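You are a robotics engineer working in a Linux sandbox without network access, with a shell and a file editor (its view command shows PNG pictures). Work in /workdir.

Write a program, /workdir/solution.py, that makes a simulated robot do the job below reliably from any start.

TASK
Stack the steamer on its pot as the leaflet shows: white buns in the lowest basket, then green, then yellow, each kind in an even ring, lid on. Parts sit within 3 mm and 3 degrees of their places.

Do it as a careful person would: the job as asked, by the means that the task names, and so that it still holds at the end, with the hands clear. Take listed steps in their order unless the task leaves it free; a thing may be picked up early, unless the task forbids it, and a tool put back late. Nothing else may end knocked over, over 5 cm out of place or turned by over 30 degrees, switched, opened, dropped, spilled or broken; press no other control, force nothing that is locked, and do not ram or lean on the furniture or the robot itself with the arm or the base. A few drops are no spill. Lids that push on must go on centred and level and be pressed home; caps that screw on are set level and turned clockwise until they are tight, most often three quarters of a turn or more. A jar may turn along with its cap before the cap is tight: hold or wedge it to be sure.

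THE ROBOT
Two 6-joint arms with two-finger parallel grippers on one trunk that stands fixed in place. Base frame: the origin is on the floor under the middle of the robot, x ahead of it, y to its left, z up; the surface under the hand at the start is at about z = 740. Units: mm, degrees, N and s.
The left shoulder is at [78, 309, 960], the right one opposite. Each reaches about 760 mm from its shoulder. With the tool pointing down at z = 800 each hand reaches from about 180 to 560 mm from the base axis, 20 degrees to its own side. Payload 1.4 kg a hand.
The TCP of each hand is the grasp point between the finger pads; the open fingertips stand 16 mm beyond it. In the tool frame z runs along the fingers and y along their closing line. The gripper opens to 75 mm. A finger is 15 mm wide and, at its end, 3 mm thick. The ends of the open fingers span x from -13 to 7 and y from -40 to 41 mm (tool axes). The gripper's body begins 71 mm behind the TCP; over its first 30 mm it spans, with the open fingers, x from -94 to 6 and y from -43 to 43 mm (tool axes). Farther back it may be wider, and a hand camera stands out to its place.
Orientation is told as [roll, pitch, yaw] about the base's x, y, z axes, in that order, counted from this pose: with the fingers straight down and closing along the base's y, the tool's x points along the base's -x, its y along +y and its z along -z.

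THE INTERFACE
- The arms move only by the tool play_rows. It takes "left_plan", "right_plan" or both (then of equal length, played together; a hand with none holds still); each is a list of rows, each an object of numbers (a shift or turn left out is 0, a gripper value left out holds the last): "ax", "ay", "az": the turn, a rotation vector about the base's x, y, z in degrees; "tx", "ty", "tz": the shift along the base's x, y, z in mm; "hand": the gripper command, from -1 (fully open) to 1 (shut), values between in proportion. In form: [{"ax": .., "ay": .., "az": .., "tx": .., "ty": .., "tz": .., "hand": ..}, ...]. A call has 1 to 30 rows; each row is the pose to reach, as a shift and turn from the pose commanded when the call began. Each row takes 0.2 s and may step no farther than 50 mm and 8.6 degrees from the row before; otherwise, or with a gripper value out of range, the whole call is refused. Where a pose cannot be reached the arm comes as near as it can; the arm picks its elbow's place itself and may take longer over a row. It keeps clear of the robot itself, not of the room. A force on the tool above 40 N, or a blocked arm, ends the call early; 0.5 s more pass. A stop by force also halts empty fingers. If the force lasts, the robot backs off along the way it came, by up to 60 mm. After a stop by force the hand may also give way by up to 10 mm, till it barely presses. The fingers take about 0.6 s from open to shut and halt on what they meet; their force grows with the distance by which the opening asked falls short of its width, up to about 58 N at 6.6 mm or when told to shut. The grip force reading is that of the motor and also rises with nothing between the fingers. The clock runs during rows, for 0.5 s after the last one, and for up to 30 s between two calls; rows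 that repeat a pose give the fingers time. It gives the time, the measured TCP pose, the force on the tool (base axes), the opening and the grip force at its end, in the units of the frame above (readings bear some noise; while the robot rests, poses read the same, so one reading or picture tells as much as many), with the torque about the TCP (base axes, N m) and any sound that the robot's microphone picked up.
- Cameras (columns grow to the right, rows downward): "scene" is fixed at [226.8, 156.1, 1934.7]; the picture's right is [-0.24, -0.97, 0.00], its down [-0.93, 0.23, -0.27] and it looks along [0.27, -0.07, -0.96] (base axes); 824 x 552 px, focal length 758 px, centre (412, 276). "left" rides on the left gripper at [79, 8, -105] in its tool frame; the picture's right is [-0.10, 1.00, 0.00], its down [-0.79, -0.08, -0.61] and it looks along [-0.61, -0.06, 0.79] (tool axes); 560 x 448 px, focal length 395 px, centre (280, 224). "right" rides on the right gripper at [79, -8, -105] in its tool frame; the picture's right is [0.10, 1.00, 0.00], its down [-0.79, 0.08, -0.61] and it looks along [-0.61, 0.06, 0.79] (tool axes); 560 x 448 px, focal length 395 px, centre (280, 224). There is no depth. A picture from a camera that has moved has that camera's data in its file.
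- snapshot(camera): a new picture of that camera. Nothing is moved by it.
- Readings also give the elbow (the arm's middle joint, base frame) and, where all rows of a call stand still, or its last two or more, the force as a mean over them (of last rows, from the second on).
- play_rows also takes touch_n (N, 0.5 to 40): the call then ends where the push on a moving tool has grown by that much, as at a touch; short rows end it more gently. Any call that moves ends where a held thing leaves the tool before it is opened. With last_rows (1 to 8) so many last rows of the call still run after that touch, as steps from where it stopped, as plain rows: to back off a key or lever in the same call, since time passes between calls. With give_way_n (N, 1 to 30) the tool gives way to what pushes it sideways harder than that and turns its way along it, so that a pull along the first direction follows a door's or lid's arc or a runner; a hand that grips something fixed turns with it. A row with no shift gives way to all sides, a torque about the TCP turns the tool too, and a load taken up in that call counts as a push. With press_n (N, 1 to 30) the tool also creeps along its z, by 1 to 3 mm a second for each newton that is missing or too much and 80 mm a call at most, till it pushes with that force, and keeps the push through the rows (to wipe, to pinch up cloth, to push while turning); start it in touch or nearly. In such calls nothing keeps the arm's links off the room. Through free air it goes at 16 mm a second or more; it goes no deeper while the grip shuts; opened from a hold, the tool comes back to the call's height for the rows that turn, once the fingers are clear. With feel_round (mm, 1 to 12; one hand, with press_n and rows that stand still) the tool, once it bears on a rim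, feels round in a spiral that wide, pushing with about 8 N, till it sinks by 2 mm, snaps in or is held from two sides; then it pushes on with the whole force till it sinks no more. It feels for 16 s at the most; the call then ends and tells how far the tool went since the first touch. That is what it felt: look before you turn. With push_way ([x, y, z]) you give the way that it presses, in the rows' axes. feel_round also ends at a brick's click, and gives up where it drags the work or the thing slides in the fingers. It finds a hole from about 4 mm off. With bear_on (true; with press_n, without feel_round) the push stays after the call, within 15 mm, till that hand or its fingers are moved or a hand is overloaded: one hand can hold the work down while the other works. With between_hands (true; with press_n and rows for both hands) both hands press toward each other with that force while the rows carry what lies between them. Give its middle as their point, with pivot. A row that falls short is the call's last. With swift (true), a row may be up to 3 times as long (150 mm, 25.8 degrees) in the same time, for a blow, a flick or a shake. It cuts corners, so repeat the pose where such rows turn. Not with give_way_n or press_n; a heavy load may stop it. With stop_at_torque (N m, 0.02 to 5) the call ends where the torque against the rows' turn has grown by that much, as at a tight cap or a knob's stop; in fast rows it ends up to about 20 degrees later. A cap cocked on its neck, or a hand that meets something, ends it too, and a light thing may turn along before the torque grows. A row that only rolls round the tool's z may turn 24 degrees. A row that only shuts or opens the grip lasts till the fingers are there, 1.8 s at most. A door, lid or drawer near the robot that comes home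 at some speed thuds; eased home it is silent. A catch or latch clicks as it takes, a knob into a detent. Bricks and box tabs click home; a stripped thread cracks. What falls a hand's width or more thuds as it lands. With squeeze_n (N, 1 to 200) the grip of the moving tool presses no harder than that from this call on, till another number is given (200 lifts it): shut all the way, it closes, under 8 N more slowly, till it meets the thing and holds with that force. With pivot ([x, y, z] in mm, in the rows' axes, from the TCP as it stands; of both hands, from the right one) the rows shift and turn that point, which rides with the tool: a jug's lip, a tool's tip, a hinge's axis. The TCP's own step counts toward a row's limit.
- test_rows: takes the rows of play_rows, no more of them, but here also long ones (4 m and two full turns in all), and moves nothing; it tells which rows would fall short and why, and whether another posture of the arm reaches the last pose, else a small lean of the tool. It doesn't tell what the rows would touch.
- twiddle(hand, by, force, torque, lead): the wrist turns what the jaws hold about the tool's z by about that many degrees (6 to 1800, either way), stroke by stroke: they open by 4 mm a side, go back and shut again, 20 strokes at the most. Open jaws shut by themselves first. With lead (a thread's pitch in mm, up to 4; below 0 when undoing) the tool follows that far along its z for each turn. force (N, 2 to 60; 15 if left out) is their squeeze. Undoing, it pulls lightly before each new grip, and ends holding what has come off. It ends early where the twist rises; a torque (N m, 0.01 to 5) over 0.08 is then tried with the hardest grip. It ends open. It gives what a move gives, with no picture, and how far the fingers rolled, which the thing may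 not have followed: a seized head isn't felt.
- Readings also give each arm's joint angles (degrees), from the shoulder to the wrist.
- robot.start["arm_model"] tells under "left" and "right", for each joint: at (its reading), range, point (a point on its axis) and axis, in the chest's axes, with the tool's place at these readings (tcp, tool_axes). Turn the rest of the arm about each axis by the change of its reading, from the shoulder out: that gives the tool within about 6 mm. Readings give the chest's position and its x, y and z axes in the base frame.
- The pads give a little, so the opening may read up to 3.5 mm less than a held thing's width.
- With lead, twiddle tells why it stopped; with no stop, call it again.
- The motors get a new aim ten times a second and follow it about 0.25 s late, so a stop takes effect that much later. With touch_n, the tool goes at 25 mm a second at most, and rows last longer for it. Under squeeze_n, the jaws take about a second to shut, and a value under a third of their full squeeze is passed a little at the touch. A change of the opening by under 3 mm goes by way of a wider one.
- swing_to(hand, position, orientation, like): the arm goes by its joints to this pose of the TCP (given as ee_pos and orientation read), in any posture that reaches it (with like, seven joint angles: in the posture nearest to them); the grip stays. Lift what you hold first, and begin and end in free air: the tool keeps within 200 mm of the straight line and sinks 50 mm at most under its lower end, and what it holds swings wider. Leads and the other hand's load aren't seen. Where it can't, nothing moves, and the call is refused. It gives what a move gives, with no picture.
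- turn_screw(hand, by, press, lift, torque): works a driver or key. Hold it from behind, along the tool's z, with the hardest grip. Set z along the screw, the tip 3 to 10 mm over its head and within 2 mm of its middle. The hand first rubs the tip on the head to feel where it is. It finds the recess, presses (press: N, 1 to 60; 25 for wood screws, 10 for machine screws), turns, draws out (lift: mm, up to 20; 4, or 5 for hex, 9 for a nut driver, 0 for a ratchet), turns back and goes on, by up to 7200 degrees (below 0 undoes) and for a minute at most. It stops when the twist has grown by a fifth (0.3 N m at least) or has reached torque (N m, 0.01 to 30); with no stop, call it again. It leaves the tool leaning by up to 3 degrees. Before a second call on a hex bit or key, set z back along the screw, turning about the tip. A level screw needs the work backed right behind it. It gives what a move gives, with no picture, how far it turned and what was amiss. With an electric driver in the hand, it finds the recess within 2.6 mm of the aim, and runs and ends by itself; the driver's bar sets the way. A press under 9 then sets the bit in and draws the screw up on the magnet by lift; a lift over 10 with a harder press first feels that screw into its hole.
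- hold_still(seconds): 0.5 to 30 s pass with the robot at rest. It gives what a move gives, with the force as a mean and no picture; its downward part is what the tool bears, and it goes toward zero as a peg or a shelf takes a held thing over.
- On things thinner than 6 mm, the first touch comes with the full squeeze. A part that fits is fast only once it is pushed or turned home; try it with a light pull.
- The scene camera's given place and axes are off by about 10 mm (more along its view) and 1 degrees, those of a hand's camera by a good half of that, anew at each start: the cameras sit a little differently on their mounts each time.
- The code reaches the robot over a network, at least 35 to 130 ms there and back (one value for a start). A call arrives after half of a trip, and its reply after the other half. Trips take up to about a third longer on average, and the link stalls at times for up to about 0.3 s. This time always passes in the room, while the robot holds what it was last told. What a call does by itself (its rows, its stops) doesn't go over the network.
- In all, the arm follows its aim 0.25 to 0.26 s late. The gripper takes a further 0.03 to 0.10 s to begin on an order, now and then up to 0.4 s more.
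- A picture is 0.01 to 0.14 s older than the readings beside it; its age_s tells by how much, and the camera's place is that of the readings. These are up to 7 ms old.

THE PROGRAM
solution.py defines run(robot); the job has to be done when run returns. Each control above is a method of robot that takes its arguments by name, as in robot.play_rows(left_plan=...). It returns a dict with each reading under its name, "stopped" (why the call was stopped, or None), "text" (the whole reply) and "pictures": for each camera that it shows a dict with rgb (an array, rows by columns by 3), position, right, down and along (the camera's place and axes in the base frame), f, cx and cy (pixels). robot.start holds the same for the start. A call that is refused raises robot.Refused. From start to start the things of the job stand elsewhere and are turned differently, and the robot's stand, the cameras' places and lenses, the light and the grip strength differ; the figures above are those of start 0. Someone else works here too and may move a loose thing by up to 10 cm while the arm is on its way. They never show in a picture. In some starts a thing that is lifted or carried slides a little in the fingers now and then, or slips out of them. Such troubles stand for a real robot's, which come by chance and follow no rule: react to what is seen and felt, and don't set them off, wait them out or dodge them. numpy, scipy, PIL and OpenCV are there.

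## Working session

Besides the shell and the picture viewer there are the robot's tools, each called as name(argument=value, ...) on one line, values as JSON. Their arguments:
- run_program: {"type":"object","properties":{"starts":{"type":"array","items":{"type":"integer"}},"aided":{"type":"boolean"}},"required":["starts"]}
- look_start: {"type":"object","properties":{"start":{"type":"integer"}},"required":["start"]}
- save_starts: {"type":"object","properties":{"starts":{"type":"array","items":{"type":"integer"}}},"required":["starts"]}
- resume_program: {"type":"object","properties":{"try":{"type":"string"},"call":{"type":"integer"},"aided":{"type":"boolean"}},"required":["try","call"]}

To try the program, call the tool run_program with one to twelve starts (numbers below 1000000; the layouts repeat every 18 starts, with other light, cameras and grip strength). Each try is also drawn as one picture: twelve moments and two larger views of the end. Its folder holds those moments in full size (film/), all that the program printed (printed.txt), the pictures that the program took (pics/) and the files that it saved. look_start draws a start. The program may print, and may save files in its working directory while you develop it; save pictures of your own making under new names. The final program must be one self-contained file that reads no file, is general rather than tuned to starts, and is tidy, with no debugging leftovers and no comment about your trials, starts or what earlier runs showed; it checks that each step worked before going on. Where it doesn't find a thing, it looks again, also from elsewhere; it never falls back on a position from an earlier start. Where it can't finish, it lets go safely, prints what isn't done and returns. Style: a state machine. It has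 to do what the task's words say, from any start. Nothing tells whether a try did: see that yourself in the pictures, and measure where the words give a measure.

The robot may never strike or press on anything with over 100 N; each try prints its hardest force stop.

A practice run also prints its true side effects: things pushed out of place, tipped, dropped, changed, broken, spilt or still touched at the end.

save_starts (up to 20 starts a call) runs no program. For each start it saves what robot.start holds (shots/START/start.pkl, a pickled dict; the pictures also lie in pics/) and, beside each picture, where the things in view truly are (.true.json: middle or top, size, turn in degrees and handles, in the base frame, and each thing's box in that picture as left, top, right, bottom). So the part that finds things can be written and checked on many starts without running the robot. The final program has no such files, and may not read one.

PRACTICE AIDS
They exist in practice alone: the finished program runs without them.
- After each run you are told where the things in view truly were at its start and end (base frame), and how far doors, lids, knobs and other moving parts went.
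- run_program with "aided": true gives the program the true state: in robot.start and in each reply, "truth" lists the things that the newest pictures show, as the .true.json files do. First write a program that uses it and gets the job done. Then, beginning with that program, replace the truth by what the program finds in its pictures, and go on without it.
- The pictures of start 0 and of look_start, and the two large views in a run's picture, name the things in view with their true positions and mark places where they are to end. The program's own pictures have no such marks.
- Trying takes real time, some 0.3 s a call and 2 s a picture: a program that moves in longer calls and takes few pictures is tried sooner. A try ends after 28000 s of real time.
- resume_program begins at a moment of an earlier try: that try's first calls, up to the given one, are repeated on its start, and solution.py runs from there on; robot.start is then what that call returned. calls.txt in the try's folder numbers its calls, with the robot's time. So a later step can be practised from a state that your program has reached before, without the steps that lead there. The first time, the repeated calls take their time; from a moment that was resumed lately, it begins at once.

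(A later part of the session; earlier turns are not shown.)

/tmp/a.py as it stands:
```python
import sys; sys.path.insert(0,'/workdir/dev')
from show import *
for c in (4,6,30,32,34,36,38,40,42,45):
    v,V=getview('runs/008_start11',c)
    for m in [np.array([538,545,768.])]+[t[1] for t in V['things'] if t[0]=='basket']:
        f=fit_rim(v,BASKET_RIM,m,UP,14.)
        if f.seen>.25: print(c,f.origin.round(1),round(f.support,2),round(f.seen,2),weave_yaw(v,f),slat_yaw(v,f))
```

```bash
cd /workdir; ls; ls dev dev/src runs; wc -l dev/src/*; cat dev/build.py; cat dev/src/a_head.py dev/src/b_vision.py
```

```text
dev
pics
runs
shots
solution.py
start0
dev:
all0.png
all1.png
all2.png
build.py
c1.py
cam.py
col.py
det.pkl
e1.py
e2.py
e3.py
e4.py
emod.py
emod2.py
fing.py
fing2.py
joints.py
kin.py
l1.py
leaf0.png
lib.py
m.png
meas.py
mont.py
obs.pkl
p2.png
p3.png
p5.png
p7.png
pnp.pkl
pnp.py
rect.py
replay.py
show.py
src
t1.py
t2.py
t3.py
t4.py
t5.py
t6.py
t7.py
x_lid.py
xlib.py

dev/src:
a_head.py
b_vision.py
c_parts.py
d_arm.py
e_hand.py
f_world.py
g_plan.py
h_job.py
z_dev.py

runs:
002_start6
003_start0
004_start8
005_start0
006_start0
006_start11
006_start4
007_start11
008_start11
  102 dev/src/a_head.py
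  328 dev/src/b_vision.py
  189 dev/src/c_parts.py
  161 dev/src/d_arm.py
  215 dev/src/e_hand.py
  308 dev/src/f_world.py
  143 dev/src/g_plan.py
  381 dev/src/h_job.py
   51 dev/src/z_dev.py
 1878 total
import sys,glob,os
os.chdir('/workdir')
final='final' in sys.argv
src=''.join(open(f).read() for f in sorted(glob.glob('dev/src/[a-y]_*.py')))
if final: src=''.join(l for l in src.splitlines(True) if '#DBG' not in l)
else:
    src+=open('dev/src/z_dev.py').read()
    for a in sys.argv[1:]: src+='\n'+open(a).read()
open('solution.py','w').write(src);compile(src,'solution.py','exec');print(len(src.splitlines()),'lines')
"""Stacks a bamboo steamer on its pot and fills it as its leaflet shows.

The arms' readings are some degrees off, so every picture of a known part
refines a model of each arm's error, and every grasp and set-down is aimed
from a picture taken just before it. Units: mm, degrees, N.
"""
import cv2
import numpy as np
from scipy.spatial.transform import Rotation

UP = np.array([0.0, 0.0, 1.0])
TOOL_DOWN = np.diag([-1.0, 1.0, -1.0])
HANDS = ("left", "right")

# The parts. Outlines are (radius, height) pairs.
TABLE_Z = 740.0
TRAY_FLOOR = 4.0
POT_HEIGHT, POT_RIM = 75.0, (63.5, 81.0)
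BASKET_HEIGHT, BASKET_RIM = 54.0, (64.0, 70.0)
BUN_OUTLINE = np.array([(11.1, 0), (13.8, 1.5), (15.6, 4), (16.6, 7), (16.8, 10), (16.1, 13.5),
                        (14.5, 17), (11.9, 20.6), (8.6, 23.8), (3.3, 28.7)], float)
DUMPLING_OUTLINE = np.array([(13, 0), (14.5, 2), (15.4, 7), (15.4, 25), (3, 30)], float)
OUTLINES = {"white": BUN_OUTLINE, "green": BUN_OUTLINE, "yellow": DUMPLING_OUTLINE}
BUN_MIDDLE = 13.0
TRAY_SIDE, TRAY_HEIGHT = 300.0, 12.0
FOOT, BASKET_DEPTH = 6.0, 43.5
LID_EDGE, LID_BAR, LID_HEIGHT = 24.0, 47.0, 51.0
WEAVE_DEPTH, WEAVE_PERIOD, WEAVE_ANGLE = 2.0, 25.75, 45.0
POT_HANDLE_DROP, POT_HANDLE_TUBE = 17.2, 4.2
POT_HANDLE = dict(start=80.0, reach=107.8, half=27.9, corner=14.2)
WAISTS = {"white": 10.0, "green": 10.0, "yellow": 15.0}
RIMS = {"pot": POT_RIM, "basket": BASKET_RIM, "lid": BASKET_RIM}
MIDDLES = {"pot": POT_HEIGHT, "basket": BASKET_HEIGHT, "lid": LID_EDGE, **dict.fromkeys(OUTLINES, BUN_MIDDLE)}

# The leaflet: each basket's kind of bun, their number and their ring's radius.
LAYERS = (("white", 5, 38.2), ("green", 5, 38.2), ("yellow", 4, 34.8))

# The robot. A finger's edge is (x, thickness, z) in the tool's frame.
FINGER_EDGE = np.array([(6.1, 21.5, -45.8), (5.7, 7.5, -11.2), (6.0, 2.4, 16.1), (4.8, 0, 16),
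                        (-7.9, 0, 15.8), (-45, 1.6, -29.1)])
LINK_MASSES = (1.2, 1.0, 0.5, 0.9)
ELBOW_RANGE = (6.0, 140.0)
TRUNK_FRONT, TRUNK_SIDE = 70.0, 170.0


# ---------------------------------------------------------------- geometry

def turn(rotvec):
    """Matrix of a rotation vector in degrees."""
    return Rotation.from_rotvec(rotvec, degrees=True).as_matrix()


def about(axis, degrees):
    """Matrices of turns about the x, y or z axis."""
    a = np.radians(degrees)
    i, j = (axis + 1) % 3, (axis + 2) % 3
    matrix = np.zeros(np.shape(a) + (3, 3))
    matrix[..., axis, axis] = 1
    matrix[..., i, i] = matrix[..., j, j] = np.cos(a)
    matrix[..., j, i], matrix[..., i, j] = np.sin(a), -np.sin(a)
    return matrix


def apply(matrices, vectors):
    return (matrices @ np.asarray(vectors)[..., None])[..., 0]


def rotvec_of(matrix):
    return Rotation.from_matrix(matrix).as_rotvec(degrees=True)


def tool_axes(yaw, lean, roll=0.0):
    """Tool orientation whose fingers lean from the vertical toward the heading yaw."""
    return about(2, yaw) @ about(1, -lean) @ about(0, roll) @ TOOL_DOWN


def tilt_to(axis):
    """The least turn that takes the vertical to an axis."""
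    across = np.cross(UP, axis)
    return turn(np.degrees(np.arctan2(np.linalg.norm(across), axis[2])) * unit(across + 1e-12))


def unit(v):
    return v / np.linalg.norm(v, axis=-1, keepdims=True)


def heading(degrees):
    a = np.radians(degrees)
    return np.stack([np.cos(a), np.sin(a), np.zeros_like(a)], -1)


def bearing(v):
    return float(np.degrees(np.arctan2(v[1], v[0])))


def wrap(angle, period=360.0):
    return (angle + period / 2) % period - period / 2


def ramp(x, low, high):
    return np.clip((x - low) / (high - low), 0.0, 1.0)


# ---------------------------------------------------------------- pictures

def log_colours(rgb):
    """Brightness, red over green and green over blue, as logarithms."""
    log = np.log(cv2.GaussianBlur(rgb, (0, 0), 0.9) + 8.0)
    return np.dstack([log[..., 1], log[..., 0] - log[..., 1], log[..., 1] - log[..., 2]])


def table_grey(colours):
    """The commonest light neutral colour, which is the table's."""
    light, red, yellow = colours[::3, ::3].reshape(-1, 3).T
    neutral = (light > 4.45) & (abs(red) < 0.2) & (abs(yellow) < 0.2) & (red - yellow > -0.12)
    if neutral.sum() < 300:
        return np.array([5.0, 0.0, 0.05], np.float32)
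    return np.median(np.c_[light, red, yellow][neutral], axis=0)


class View:
    """One picture with the pose of its camera."""

    def __init__(self, picture, grey=None):
        self.rgb = np.asarray(picture["rgb"], np.float32)
        self.f = picture["f"]
        self.centre = np.array([picture["cx"], picture["cy"]]) - 0.5
        self.position = np.array(picture["position"], float)
        axes = np.c_[picture["right"], picture["down"], picture["along"]]
        self.axes = Rotation.from_matrix(axes).as_matrix()
        colours = log_colours(self.rgb)
        self.grey = table_grey(colours) if grey is None else grey
        self.colours = colours - self.grey
        self.light = np.ascontiguousarray(self.colours[..., 0])
        self.free = np.pad(np.ones(np.subtract(self.light.shape, 6), np.float32), 3)
        self._likeness = {}

    def project(self, points):
        local = (points - self.position) @ self.axes
        return local[..., :2] / np.maximum(local[..., 2:], 1.0) * self.f + self.centre

    def rays(self, pixels):
        flat = (pixels - self.centre) / self.f
        return unit(np.concatenate([flat, np.ones_like(flat[..., :1])], -1) @ self.axes.T)

    def on_plane(self, pixels, z):
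        rays = self.rays(pixels)
        return self.position + rays * (z - self.position[2]) / np.minimum(rays[..., 2:], -1e-3)

    @staticmethod
    def sample(image, pixels):
        pixels = np.atleast_2d(pixels).astype(np.float32)
        grid = pixels.reshape(pixels.shape[0], -1, 2)
        values = cv2.remap(image, grid[..., 0], grid[..., 1], cv2.INTER_LINEAR)
        return values.reshape(pixels.shape[:-1] + image.shape[2:])

    def _hull(self, points):
        pixels = np.clip(np.rint(self.project(points)), -20000, 20000).astype(np.int32)
        return cv2.fillConvexPoly(np.zeros_like(self.free), cv2.convexHull(pixels), 1.0)

    def hide(self, *hulls):
        """Leaves out of all fits what the hulls of these sets of points cover."""
        self.free = self.free * (1 - cv2.dilate(np.max([self._hull(points) for points in hulls], 0), np.ones((7, 7))))

    def keep(self, points):
        self.free = self.free * self._hull(points)

    def sees(self, points):
        """Which points fall on a part of the picture that the hand does not hide."""
        return self.sample(self.free, self.project(points)) > 0.99

    def likeness(self, kind):
        """How much each pixel looks like this kind of thing, from 0 to 1."""
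        if kind not in self._likeness:
            light, red, yellow = np.moveaxis(self.colours, -1, 0)
            if kind == "green":
                like = np.minimum(ramp(yellow, 0.15, 0.38), ramp(-red, 0.02, 0.14))
            elif kind == "yellow":
                off_bamboo = yellow - 1.9 * red
                dough = ramp(off_bamboo, 0.08, 0.26) * ramp(red, -0.06, 0.0) * ramp(yellow, 0.2, 0.34)
                like = np.maximum(dough, ramp(-off_bamboo, 0.08, 0.18) * ramp(red, 0.14, 0.22))
            elif kind == "white":
                neutral = ramp(red, -0.16, -0.04) * ramp(-red - yellow, -0.42, -0.24) * ramp(light, -1.0, -0.6)
                like = neutral * (0.3 + 0.7 * ramp(red + yellow + 0.12 * light, -0.04, 0.14))
            else:
                like = ramp(red, 0.04, 0.11) * ramp(yellow - red, 0.0, 0.08)
            self._likeness[kind] = like.astype(np.float32)
        return self._likeness[kind]


STEP = 0.5


def scan_lines(pixels, normals, reach):
    offsets = np.arange(-round(reach / STEP), round(reach / STEP) + 1) * STEP
    return offsets, pixels[:, None] + offsets[None, :, None] * normals[:, None]


def slope(profiles, sigma=1.0):
    """Smoothed derivative of sampled lines, per pixel."""
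    x = np.arange(-6, 7) * STEP
    kernel = x * np.exp(-x * x / (2 * sigma * sigma))
    kernel /= (kernel * x).sum()
    return cv2.filter2D(profiles, -1, kernel[None].astype(np.float32), borderType=cv2.BORDER_REPLICATE)


def strongest(offsets, response, reach):
    """Offset and height of the best peak on each line; nearer peaks are preferred."""
    weighted = response * np.exp(-0.5 * (offsets / reach) ** 2) * (abs(offsets) <= reach)
    peak = (response[:, 1:-1] >= response[:, :-2]) & (response[:, 1:-1] >= response[:, 2:])
    index = np.argmax(weighted[:, 1:-1] * peak, axis=1) + 1
    rows = np.arange(len(response))
    before, at, after = (response[rows, index + k] for k in (-1, 0, 1))
    shift = np.clip(0.5 * (before - after) / np.minimum(before - 2 * at + after, -1e-9), -1, 1)
    found = peak[rows, index - 1] & (abs(offsets[index]) <= reach)
    return offsets[index] + shift * STEP, at * found


def colour_edge(view, pixels, normals, reach, polarity=0):
    """The strongest colour step along each normal; polarity 1 wants it to get brighter."""
    offsets, lines = scan_lines(pixels, normals, reach + 3)
    rgb = view.sample(view.rgb, lines)
    change = slope(rgb, 0.9)
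    size = np.linalg.norm(change, axis=2) / (np.linalg.norm(rgb, axis=2).mean(1, keepdims=True) + 40)
    size = size * (np.reshape(polarity, (-1, 1)) * change.sum(2) >= 0)
    found, strength = strongest(offsets, size, reach)
    clear = view.sample(view.free, pixels + found[:, None] * normals) > 0.99
    return found, ramp(strength, 0.004, 0.02) * clear


class Fit:
    """Where a round part stands in a picture, and how well its edges were found."""

    def __init__(self, origin, axis):
        self.origin = np.array(origin, float)
        self.axis = np.array(axis, float)
        self.information = np.zeros((6, 6))
        self.support = 0.0
        self.seen = 0.0


def fit_edges(view, fit, contour, search, reaches, shift_sd, tilt_sd):
    """Moves a fit till its contour lies on the edges that search finds near it."""
    start, prior = fit.origin.copy(), 1 / np.r_[np.broadcast_to(shift_sd, 3), [np.radians(tilt_sd)] * 3] ** 2
    tilted = np.zeros(3)
    for reach in reaches:
        points, outward = contour(fit)
        pixels = view.project(points)
        local = (points - view.position) @ view.axes
        normals = unit((outward @ view.axes)[:, :2])
        pull = np.c_[normals, -(normals * local[:, :2]).sum(1) / local[:, 2]] * view.f / local[:, 2:]
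        pull = pull @ view.axes.T
        jacobian = np.c_[pull, np.cross(points - fit.origin, pull)]
        offsets, quality = search(pixels, normals, reach)
        state = np.r_[fit.origin - start, tilted]
        step = np.zeros(6)
        for scale in np.geomspace(max(reach / 2, 1.0), max(reach / 5, 0.7), 4):
            weight = quality / (1 + ((offsets - jacobian @ step) / scale) ** 2) ** 2
            information = jacobian.T @ (jacobian * weight[:, None]) / (4 * scale ** 2)
            gradient = jacobian.T @ (weight * offsets) / (4 * scale ** 2) - prior * state
            step = np.linalg.solve(information + np.diag(prior), gradient)
        fit.origin = fit.origin + step[:3]
        fit.axis = turn(np.degrees(step[3:])) @ fit.axis
        tilted += step[3:]
    visible = view.sample(view.free, pixels) > 0.99
    agree = quality * (abs(offsets - jacobian @ step) < 1.3)
    fit.information, fit.seen = information, visible.mean()
    fit.support = agree.sum() / max(visible.sum(), 1)
    return fit


# ---------------------------------------------------------------- buns

def bun_contour(view, kind, fit, count=56):
    """Points on a bun's outline as the camera sees it, with their outward normals."""
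    outline = OUTLINES[kind]
    sight = fit.origin - view.position
    distance = np.linalg.norm(sight)
    sight = sight / distance
    across = unit(np.cross(sight, view.axes[:, 1]))
    angles = np.linspace(0, 2 * np.pi, count, endpoint=False)[:, None]
    outward = unit(np.cos(angles) * across + np.sin(angles) * np.cross(sight, across) - sight * 16 / distance)
    up = outward @ fit.axis
    radial = unit(outward - up[:, None] * fit.axis + 1e-9)
    extent = np.outer((outward * radial).sum(1), outline[:, 0]) + np.outer(up, outline[:, 1])
    radius, height = outline[np.argmax(extent, axis=1)].T
    return fit.origin + radial * radius[:, None] + np.outer(height - BUN_MIDDLE, fit.axis), outward


def fit_bun(view, kind, middle, axis=UP, shift_sd=25.0, tilt_sd=0.01, reaches=None):
    like = view.likeness(kind)

    def search(pixels, normals, reach):
        offsets, lines = scan_lines(pixels, normals, reach + 3)
        found, strength = strongest(offsets, -slope(view.sample(like, lines), 1.4), reach)
        edge = pixels + found[:, None] * normals
        quality = ramp(strength, 0.012, 0.04) * (view.sample(view.free, edge) > 0.99)
        if reach > 3:
            return found, quality
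        finer, sharp = colour_edge(view, edge, normals, 1.5)
        return found + finer * (sharp > 0.5), quality

    size = 17 * view.f / np.linalg.norm(middle - view.position)
    reaches = reaches or (max(0.4 * size, 5), max(0.25 * size, 4), max(0.12 * size, 3.5), 3, 3)
    return fit_edges(view, Fit(middle, axis), lambda fit: bun_contour(view, kind, fit), search,
                     reaches, shift_sd, tilt_sd)


def bun_spots(view, kind, z, stride=3):
    """Bun-sized blobs of a kind's colour whose middles would lie at height z, best first."""
    rows, columns = view.free.shape
    pixels = np.stack(np.meshgrid(np.arange(0, columns, stride), np.arange(0, rows, stride)), -1).astype(float)
    points = view.on_plane(pixels, z)
    depth = (points - view.position) @ view.axes[:, 2]
    size = np.clip(17 * view.f / np.maximum(depth, 1), 4, 90)
    sums = cv2.integral(np.dstack([view.likeness(kind) * view.free, view.free]))

    def mean(offset, half):
        low, high = (np.clip(np.rint(pixels + (offset + side * half) * size[..., None] + 0.5).astype(int),
                             0, [columns, rows]) for side in (-1, 1))
        total = (sums[high[..., 1], high[..., 0]] + sums[low[..., 1], low[..., 0]]
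                 - sums[low[..., 1], high[..., 0]] - sums[high[..., 1], low[..., 0]])
        return total[..., 0] / np.maximum(total[..., 1], 1e-3), total[..., 1] / (2 * half * size) ** 2

    inside, shown = mean(np.zeros(2), 0.62)
    around = np.sort([mean(1.45 * way[:2], 0.2)[0] for way in heading(np.arange(0, 360, 30.0))], axis=0)
    score = (inside - 0.5 * around[8] - 0.5 * around.mean(0)) * ramp(shown, 0.4, 0.9)
    score = (score * (inside > 0.45) * (size > 4.5)).astype(np.float32)
    spots = []
    while len(spots) < 10 and score.max() > 0.09:
        at = np.unravel_index(np.argmax(score), score.shape)
        spots.append(points[at])
        score[np.linalg.norm(pixels - pixels[at], axis=-1) < 1.3 * size[at]] = 0
    return spots


def has_colour(view, kind, fit):
    """Whether the inside of a fitted outline has the kind's colours."""
    edge = view.project(bun_contour(view, kind, fit, 24)[0])
    middle = edge.mean(0)
    pixels = np.concatenate([middle + share * (edge - middle) for share in (0.25, 0.45, 0.65, 0.8)])
    pixels = pixels[view.sample(view.free, pixels) > 0.99]
    if len(pixels) < 20:
        return False
    light, red, yellow = view.sample(view.colours, pixels).T
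    like = view.sample(view.likeness(kind), pixels)
    if kind == "white":
        return np.median(like) > 0.55 and np.percentile(light, 80) > -0.1
    if kind == "yellow":
        return like.mean() > 0.55 and (yellow - 1.9 * red > 0.15).mean() > 0.1
    return like.mean() > 0.7


def find_buns(view, kind, z, wanted, slack=0.2, least_seen=0.55):
    """Fits of all buns of a kind that stand about height z."""
    fits = []
    for spot in filter(wanted, bun_spots(view, kind, z + BUN_MIDDLE)):
        fit = fit_bun(view, kind, spot)
        nearness = np.linalg.norm(fit.origin - view.position) / np.linalg.norm(spot - view.position)
        if (fit.seen > least_seen and fit.support > 0.55 and abs(nearness - 1) < slack and has_colour(view, kind, fit)
                and all(np.linalg.norm(fit.origin - other.origin) > 20 for other in fits)):
            fits.append(fit)
    return fits


# ---------------------------------------------------------------- rims

def circle(view, fit, radius, height=0.0, count=72):
    """Points on a circle about a fit's axis, with the normals of its picture."""
    first = unit(np.cross(fit.axis, [0.3, 1.0, 0.0]))
    angles = np.linspace(0, 2 * np.pi, count, endpoint=False)[:, None]
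    radial = np.cos(angles) * first + np.sin(angles) * np.cross(fit.axis, first)
    points = fit.origin + radius * radial + height * fit.axis
    outward = unit(np.cross(np.cross(fit.axis, radial), points - view.position))
    return points, outward * np.sign(((points - fit.origin - height * fit.axis) * outward).sum(1, keepdims=True))


def fit_rim(view, radii, middle, axis=UP, reach=10.0, shift_sd=20.0, tilt_sd=4.0):
    """Fits a flat light ring: roughly by both its edges at once, then by each of them."""
    fit = Fit(middle, axis)

    def band(pixels, normals, reach):
        width = ((view.project(circle(view, fit, radii[1])[0]) - pixels) * normals).sum(1)
        offsets, lines = scan_lines(pixels, normals, reach + 3)
        beyond = lines + (width[:, None] * normals)[:, None]
        rise = np.tanh(slope(view.sample(view.light, lines), 1.2) / 0.06)
        fall = np.tanh(np.linalg.norm(slope(view.sample(view.colours, beyond), 1.2), axis=2) / 0.06)
        found, strength = strongest(offsets, (rise + 0.6 * fall) * view.sample(view.free, lines), reach)
        return found, ramp(strength, 0.4, 1.1)

    fit_edges(view, fit, lambda fit: circle(view, fit, radii[0]), band,
              (reach, reach, max(reach / 2, 4), 4), shift_sd, tilt_sd)
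    return fit_rim_edges(view, radii, fit, (2.5, 2, 2), shift_sd, tilt_sd)


def fit_rim_edges(view, radii, fit, reaches, shift_sd, tilt_sd):
    def both(fit):
        return [np.concatenate(pair) for pair in zip(*(circle(view, fit, radius) for radius in radii))]

    def edges(pixels, normals, reach):
        return colour_edge(view, pixels, normals, reach, np.arange(len(pixels)) < len(pixels) // 2)

    return fit_edges(view, fit, both, edges, reaches, shift_sd, tilt_sd)


def rim_spots(view, radii, z, around, span, count, cell=2.5):
    """Places within span of a point where such a ring may lie at height z, best first."""
    steps = np.arange(-span - 95, span + 95, cell)
    points = np.stack(np.broadcast_arrays(around[0] + steps[None], around[1] + steps[:, None], z), -1)
    pixels = view.project(points)
    light = cv2.GaussianBlur(view.sample(view.light, pixels), (0, 0), 0.7)
    free = cv2.erode(view.sample(view.free, pixels), np.ones((5, 5)))
    slopes = np.stack(np.gradient(light)[::-1])
    slopes *= free / (np.hypot(*slopes) + 0.04)
    grid = np.stack(np.meshgrid(*[np.arange(-38, 39) * cell] * 2))
    radius = np.hypot(*grid) + 1e-6
    score = np.zeros_like(light)
    for scale in (0.9, 0.95, 1.0, 1.05, 1.1):
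        ring = sum(sign * np.exp(-0.5 * ((radius - r * scale) / 2.0) ** 2) for sign, r in zip((1, -0.7), radii))
        kernel = (grid / radius * ring / abs(ring).sum()).astype(np.float32)
        score = np.maximum(score, sum(cv2.filter2D(slopes[k], -1, kernel[k], borderType=cv2.BORDER_CONSTANT)
                                      for k in (0, 1)))
    score[np.linalg.norm(points[..., :2] - around[:2], axis=-1) > span] = 0
    spots = []
    while len(spots) < count and score.max() > 0.06:
        at = np.unravel_index(np.argmax(score), score.shape)
        spots.append(points[at])
        score[np.linalg.norm(points - points[at], axis=-1) < 14] = 0
    return spots
```

```bash
cd /workdir; cat dev/src/c_parts.py dev/src/d_arm.py
```

```text
# ---------------------------------------------------------------- fingers, handles and slats

def fit_shape(view, shape, start, spread, reaches, polarity=1):
    """Fits numbers that give edge pixels and their normals; returns them with the share of edges found."""
    values, nudges = np.array(start, float), np.eye(len(start)) * 1e-2
    prior = 1 / np.square(spread)
    for reach in reaches:
        pixels, normals = shape(values)
        jacobian = np.stack([((shape(values + nudge)[0] - pixels) * normals).sum(1) for nudge in nudges], 1) / 1e-2
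        offsets, quality = colour_edge(view, pixels, normals, reach, polarity)
        step = np.zeros(len(values))
        for scale in np.geomspace(max(reach / 2, 1.0), max(reach / 5, 0.6), 4):
            weight = quality / (1 + ((offsets - jacobian @ step) / scale) ** 2) ** 2 / (2 * scale ** 2)
            step = np.linalg.solve(jacobian.T @ (jacobian * weight[:, None]) + np.diag(prior),
                                   jacobian.T @ (weight * offsets) - prior * (values - start))
        values = values + step
    return values, float(np.mean(quality * (abs(offsets - jacobian @ step) < 1.3)))


def along(corners, counts):
    """Points spread over the sides of an open polygon, with each side's direction."""
    shares = [np.arange(1, count + 1)[:, None] / (count + 1) for count in counts]
    sides = np.diff(corners, axis=0)
    points = np.vstack([corner + share * side for corner, share, side in zip(corners, shares, sides)])
    return points, np.repeat(unit(sides), counts, axis=0)


def finger_edges(width):
    halves = [along(FINGER_EDGE * [1, side, 1] + [0, side * width / 2, 0], (10, 8, 2, 4, 8)) for side in (1, -1)]
    return np.vstack([halves[0][0], halves[1][0]]), np.vstack([halves[0][1], -halves[1][1]])


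def fit_mount(view, width):
    """A camera's true place and axes on its hand, from a view posed in the tool's frame."""
    points, directions = finger_edges(width)

    def shape(values):
        moved = [view.project(p @ turn(values[3:]).T + values[:3]) for p in (points, points + 0.01 * directions)]
        return moved[0], unit(moved[1] - moved[0])[:, ::-1] * [-1, 1]

    normals, light = shape(np.zeros(6))[1], view.light
    wide, deep = np.arange(-18, 18.1, 0.9), np.arange(-15, 15.1, 2.5)
    shifts = np.stack(np.meshgrid(wide, wide, deep), -1).reshape(-1, 3) @ view.axes.T
    pixels = view.project(points + shifts[:, None])
    contrast = np.tanh(2 * (view.sample(light, pixels + 3 * normals) - view.sample(light, pixels - 3 * normals)))
    start = np.r_[shifts[np.argmax(contrast.sum(1))], 0, 0, 0]
    values, support = fit_shape(view, shape, start, (5, 5, 5, 0.4, 0.4, 0.4), (7, 4, 3, 2, 2))
    return (view.position - values[:3]) @ turn(values[3:]), turn(values[3:]).T @ view.axes, support


def hand_hulls(width):
    """Convex sets of tool points that cover what a hand's camera sees of the hand."""
    waist = [(6, 7.5, -11), (6, 0, -11), (-30, 0, -11)]
    root = [(6, 22, -46), (6, 0, -46), (-45, 0, -29), (-45, 12, -35), (6, 26, -75), (6, 0, -75)]
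    fingers = [np.vstack([part, waist]) * [1, side, 1] + [0, side * width / 2, 0]
               for part in (FINGER_EDGE[2:5], root) for side in (1, -1)]
    body = np.array([(x, y, z) for x, z in ((-62, -32), (-62, -85), (6, -85)) for y in (-90, 90)], float)
    return fingers + [body]


def tube_edges(view, points, directions, radius):
    """Both edges of a tube in the picture, with their outward normals."""
    outward = unit(np.cross(directions, points - view.position))
    points, outward = np.vstack([points, points]), np.vstack([outward, -outward])
    pixels = view.project(points + radius * outward)
    return pixels, unit(view.project(points + (radius + 0.1) * outward) - pixels)


def tube_contrast(view, points, directions, radius):
    """How much darker than its surroundings a tube is just inside both its edges, up to 1."""
    pixels, normals = tube_edges(view, points, directions, radius)
    outside, inside = (view.sample(view.light, pixels + side * normals) for side in (2.0, -2.0))
    return np.tanh((outside - inside) / 0.12).reshape(2, -1).min(0)


def bow(start, reach, half, corner):
    """The middle line of a U-shaped handle that reaches along x, with its directions."""
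    bends = np.arange(15, 90, 15.0)
    points = np.vstack([np.linspace([start, half, 0], [reach - corner, half, 0], 6),
                        [reach - corner, half - corner, 0] + corner * heading(90 - bends),
                        np.linspace([reach, half - corner, 0], [reach, 0, 0], 4)[:-1]])
    ways = heading(-np.r_[np.zeros(6), bends, np.full(3, 90.0)])
    return [np.vstack([v, v * [1, -1, 1]]) for v in (points, ways)]


def pot_yaw(view, fit):
    """Heading of the line through the pot's handles, or None where they do not show."""
    line, directions = (np.vstack([v, v * [-1, -1, 1]]) for v in bow(**POT_HANDLE))

    def placed(yaw):
        points = fit.origin + line @ about(2, yaw).T - POT_HANDLE_DROP * UP
        over_rim = view.on_plane(view.project(points), fit.origin[2]) - fit.origin
        shown = view.sees(points) & (np.linalg.norm(over_rim, axis=1) > POT_RIM[1] + 5)
        return points, directions @ about(2, yaw).T, shown

    def outlined(yaw):
        points, ways, shown = placed(yaw)
        return (tube_contrast(view, points, ways, POT_HANDLE_TUBE) * shown).sum()

    yaw = max(np.arange(0, 180, 1.0), key=outlined)
    shown = placed(yaw)[2]
    if outlined(yaw) < 6.0 or shown.sum() < 20:
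        return None

    def shape(values):
        points, ways, _ = placed(values[0])
        return tube_edges(view, points[shown], ways[shown], values[1])

    values, support = fit_shape(view, shape, (yaw, POT_HANDLE_TUBE), (2.0, 0.2), (3, 2, 2))
    return values[0] if support > 0.5 else None


def pattern(view, fit, depth, shows):
    """Places on a disc that lies some depth under a rim, and the fine detail of their colours.

    shows picks places, given a function that tells how far from the axis their sight lines pass a height.
    """
    steps = np.arange(-56, 56.1, 0.8)
    grid = np.stack(np.broadcast_arrays(steps[None], steps[:, None], -depth), -1)
    level = tilt_to(fit.axis)
    points, eye = fit.origin + grid @ level.T, (view.position - fit.origin) @ level

    def passing(height):
        return np.linalg.norm((grid + (eye - grid) * (height + depth) / (eye[2] + depth))[..., :2], axis=-1)

    shown = view.sees(points) & shows(passing)
    values = view.sample(view.colours, view.project(points)) * shown[..., None]
    smooth, weight = (cv2.GaussianBlur(image.astype(np.float32), (0, 0), 10) for image in (values, shown))
    return grid[shown], (values - smooth / (weight[..., None] + 1e-6))[shown].T


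def across_stripes(places, detail):
    """The heading across parallel stripes, and the share of the detail that they make up."""
    def striped(yaw):
        across = places @ heading(yaw) + 60
        low, part = across.astype(int), across % 1
        sums, counts = (np.bincount(low, w * (1 - part), 122) + np.bincount(low + 1, w * part, 122)
                        for w in (detail, 1.0))
        return (sums ** 2 / (counts + 3)).sum() / (detail ** 2).sum()

    yaw = max(np.arange(0, 180, 3.0), key=striped)
    near = np.arange(-3, 3.1, 0.5)
    yaw += max(near, key=lambda step: striped(yaw + step))
    curve = np.polyfit(near / 2, [striped(yaw + step) for step in near / 2], 2)
    return yaw + float(np.clip(-curve[1] / (2 * min(curve[0], -1e-9)), -1, 1)), curve[2]


def slat_yaw(view, fit):
    """Heading across a basket's slats, or None where they do not show."""
    places, (light, _, _) = pattern(view, fit, BASKET_DEPTH,
                                    lambda passing: (passing(-BASKET_DEPTH) < 52) & (passing(0) < 60))
    if len(places) < 3500:
        return None
    yaw, share = across_stripes(places, np.tanh(light / 0.3))
    return yaw if share > 0.3 else None


def weave_yaw(view, fit):
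    """Heading across the lid's handle, from the diagonals of its weave, or None where there is no weave."""
    places, (light, _, yellow) = pattern(view, fit, WEAVE_DEPTH, lambda passing: (passing(-WEAVE_DEPTH) < 56) & (
        np.min([passing(height) for height in (0, 12, 26)], axis=0) > 26))
    if len(places) < 2000 or light.std() > 0.13:
        return None
    yaw, share = across_stripes(places, yellow)
    wave = abs(np.mean(yellow * np.exp(2j * np.pi * (places @ heading(yaw)) / WEAVE_PERIOD))) / yellow.std()
    return yaw - WEAVE_ANGLE if share > 0.3 and wave > 0.36 else None


YAW_FINDERS = {"pot": pot_yaw, "basket": slat_yaw, "lid": weave_yaw}


def fit_held(view, kind, middle, axis):
    """Fits the rim and the wall's lower edge of a basket or lid that is near the camera and partly out of view."""
    count = 120
    rings = [(BASKET_RIM[0], 0), (BASKET_RIM[1], 0), (BASKET_RIM[1], FOOT - MIDDLES[kind])]

    def contour(fit):
        return [np.concatenate(parts) for parts in zip(*(circle(view, fit, *ring, count) for ring in rings))]

    points, ring = contour(Fit(middle, axis))[0], np.repeat(np.arange(3), count)
    radial = np.cross(np.cross(axis, points - middle), axis)
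    facing = (unit(radial) * unit(view.position - points)).sum(1) > 0.05
    used = ((ring < 2) | facing) & ((points - view.position) @ view.axes[:, 2] > 20)
    polarity = np.where(ring == 0, 1, -1 * ((ring == 1) & facing))[used]
    return fit_edges(view, Fit(middle, axis), lambda fit: [part[used] for part in contour(fit)],
                     lambda pixels, normals, reach: colour_edge(view, pixels, normals, reach, polarity),
                     (14, 10, 6, 4, 3, 2.5), (2.0, 0.7, 2.0), 2.0)


# ---------------------------------------------------------------- the arms

class Kinematics:
    """An arm as a swing, three pitch joints, a side joint and a roll; works on arrays of poses."""

    def __init__(self, model, chest):
        used = [0, 1, 3, 4, 5, 6]
        points = np.array(model["point"])[used] + chest
        axes = unit(np.array(model["axis"])[used])
        tool = Rotation.from_matrix(np.array(model["tool_axes"]).T).as_matrix()
        tcp = np.array(model["tcp"]) + chest
        wrist = points[4] + axes[4] * ((points[5] - points[4]) @ axes[4])
        self.base = np.r_[points[0, :2], points[1, 2]]
        self.shoulder = np.linalg.norm(points[1] - self.base)
        self.links = np.linalg.norm(np.diff(np.vstack([points[1:4], wrist]), axis=0), axis=1)
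        self.tcp = (tcp - wrist) @ tool
        angles = self.angles(tcp, tool)[0]
        swung = about(2, angles[0])
        own = [UP] + [swung[:, 1]] * 3 + [swung @ about(1, angles[1:4].sum())[:, 0], tool[:, 2]]
        travel = np.array(model["range"])[used] - np.array(model["at"])[used, None]
        self.limits = np.sort(angles[:, None] + np.sign((axes * own).sum(1))[:, None] * travel)
        self.limits += [2.0, -2.0]
        self.limits[2] = ELBOW_RANGE

    def angles(self, position, axes):
        """The joint angles for a tool pose, and the millimetres of reach that are left."""
        wrist = position - axes @ self.tcp - self.base
        swing = np.degrees(np.arctan2(wrist[..., 1], wrist[..., 0]))
        local = about(2, -swing) @ axes
        pitch = np.arctan2(local[..., 0, 2], local[..., 2, 2]) % (2 * np.pi)
        upper, fore, last = self.links
        out = np.hypot(wrist[..., 0], wrist[..., 1]) - self.shoulder - last * np.sin(pitch)
        up = wrist[..., 2] - last * np.cos(pitch)
        span = np.hypot(out, up)
        bend = np.arccos(np.clip((span ** 2 - upper ** 2 - fore ** 2) / (2 * upper * fore), -1, 1))
        lift = np.arctan2(out, up) - np.arctan2(fore * np.sin(bend), upper + fore * np.cos(bend))
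        others = [lift, bend, pitch - lift - bend, -np.arcsin(local[..., 1, 2]),
                  np.arctan2(local[..., 1, 0], local[..., 1, 1])]
        return np.stack([swing] + [np.degrees(a) for a in others], -1), upper + fore - span

    def chain(self, angles):
        """Shoulder, elbow, forearm's end, wrist and TCP, with the tool's axes."""
        swung = about(2, angles[..., 0])
        points = [self.base + self.shoulder * swung[..., 0]]
        for k, length in enumerate(self.links):
            link = swung @ about(1, angles[..., 1:k + 2].sum(-1))
            points.append(points[-1] + length * link[..., 2])
        axes = link @ about(0, angles[..., 4]) @ about(2, angles[..., 5])
        return np.stack(points + [points[-1] + axes @ self.tcp], -2), axes

    def weights(self, angles):
        """The torques of the arm's own weight on the pitch and side joints, in N m."""
        points, axes = self.chain(angles)
        shoulder, elbow, end, wrist, _ = np.moveaxis(points, -2, 0)
        middles = [(shoulder + elbow) / 2, (elbow + end) / 2, wrist, wrist + 75 * axes[..., 2]]
        swung = about(2, angles[..., 0])
        side = (swung @ about(1, angles[..., 1:4].sum(-1)))[..., 0]
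        joints = [(shoulder, swung[..., 1]), (elbow, swung[..., 1]), (end, swung[..., 1]), (wrist, side)]
        return np.stack([sum((np.cross(middle - point, -0.0098 * mass * UP) * axis).sum(-1)
                             for middle, mass in list(zip(middles, LINK_MASSES))[k:])
                         for k, (point, axis) in enumerate(joints)], -1)


class Belief:
    """A Kalman filter over the arms' errors and the places of the things."""

    def __init__(self):
        self.mean, self.cov = np.zeros(0), np.zeros((0, 0))

    def add(self, mean, spread):
        indices = len(self.mean) + np.arange(len(mean))
        self.mean, self.cov = np.r_[self.mean, mean], np.pad(self.cov, (0, len(mean)))
        self.loosen(indices, spread)
        return indices

    def loosen(self, indices, spread):
        self.cov[indices, indices] += np.square(spread)

    def fade(self, indices, kept, spread):
        """Forgets part of what is known of errors that wander."""
        self.mean[indices] *= kept
        self.cov[indices] *= kept[:, None]
        self.cov[:, indices] *= kept
        self.loosen(indices, spread * np.sqrt(1 - kept ** 2))

    def correct(self, indices, misfit, noise, gate=np.inf):
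        """Takes in a measurement unless its surprise, which is returned, passes the gate.

        misfit maps rows of the indexed values to rows of differences that should be zero.
        """
        start = values = self.mean[indices]
        nudges = np.vstack([np.zeros(len(indices)), 1e-3 * np.eye(len(indices))])
        for _ in range(2):
            rows = misfit(values + nudges)
            slopes = (rows[1:] - rows[0]).T / 1e-3
            error = rows[0] + slopes @ (start - values)
            shared = self.cov[:, indices] @ slopes.T
            weight = np.linalg.inv(slopes @ shared[indices] + noise)
            step = -shared @ weight @ error
            values = start + step[indices]
        surprise = float(error @ weight @ error)
        if surprise < gate:
            self.mean = self.mean + step
            self.cov = self.cov - shared @ weight @ shared.T
            self.cov = (self.cov + self.cov.T) / 2
        return surprise


class ArmModel:
    """Where a tool truly is, given its joint readings and the believed errors.

    The errors are joint offsets, their wandering part, sag per N m, the mount's
    tilt and shift, and a twist of the tool.
    """

    WANDER = np.array([0.07, 0.07, 0.09, 0.13, 0.13, 0.13])

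    def __init__(self, kinematics, belief, angles):
        self.kinematics, self.belief, self.angles_seen = kinematics, belief, angles
        self.indices = belief.add(np.r_[np.zeros(12), 0.1, 0.2, 0.7, 0.7, np.zeros(8)],
                                  np.r_[2.5, 2.5, 2.5, 3.5, 2.5, 2.5, self.WANDER, 0.1, 0.15, 0.5, 0.5,
                                        0.6, 1.0, 25, 25, 25, 0.6, 0.6, 0.6])
        read = kinematics.chain(angles)[0][-1]
        belief.correct(self.indices, lambda errors: self.tool(angles, errors)[0] - read, 12.0 ** 2 * np.eye(3))

    def arrive(self, angles):
        self.belief.fade(self.indices[6:12], np.exp(-(abs(angles - self.angles_seen) + 0.3) / 15), self.WANDER)
        self.angles_seen = angles

    @staticmethod
    def _frames(errors):
        return (about(0, errors[..., 16]) @ about(1, errors[..., 17]),
                about(0, errors[..., 21]) @ about(1, errors[..., 22]) @ about(2, errors[..., 23]))

    def links(self, angles, errors=None):
        """The true points of the chain and the true axes of the tool."""
        errors = self.belief.mean[self.indices] if errors is None else errors
        true = angles + errors[..., :6] + errors[..., 6:12]
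        true[..., 1:5] += errors[..., 12:16] * self.kinematics.weights(angles)
        points, axes = self.kinematics.chain(true)
        (tilt, twist), base = self._frames(errors), self.kinematics.base
        return base + (points - base) @ np.swapaxes(tilt, -1, -2) + errors[..., None, 18:21], tilt @ axes @ twist

    def tool(self, angles, errors=None):
        points, axes = self.links(angles, errors)
        return points[..., -1, :], axes

    def solve(self, position, axes):
        """The readings at which the tool truly has a pose, and the room left to reach and joint limits."""
        errors, kinematics = self.belief.mean[self.indices], self.kinematics
        tilt, twist = self._frames(errors)
        true, spare = kinematics.angles(kinematics.base + (position - errors[18:21] - kinematics.base) @ tilt,
                                        tilt.T @ axes @ twist.T)
        sagged = true - errors[:6] - errors[6:12]
        angles = sagged.copy()
        for _ in range(2):
            angles[..., 1:5] = sagged[..., 1:5] - errors[12:16] * kinematics.weights(angles)
        room = np.minimum(angles - kinematics.limits[:, 0], kinematics.limits[:, 1] - angles)
        return angles, np.minimum(spare, room.min(-1))
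```

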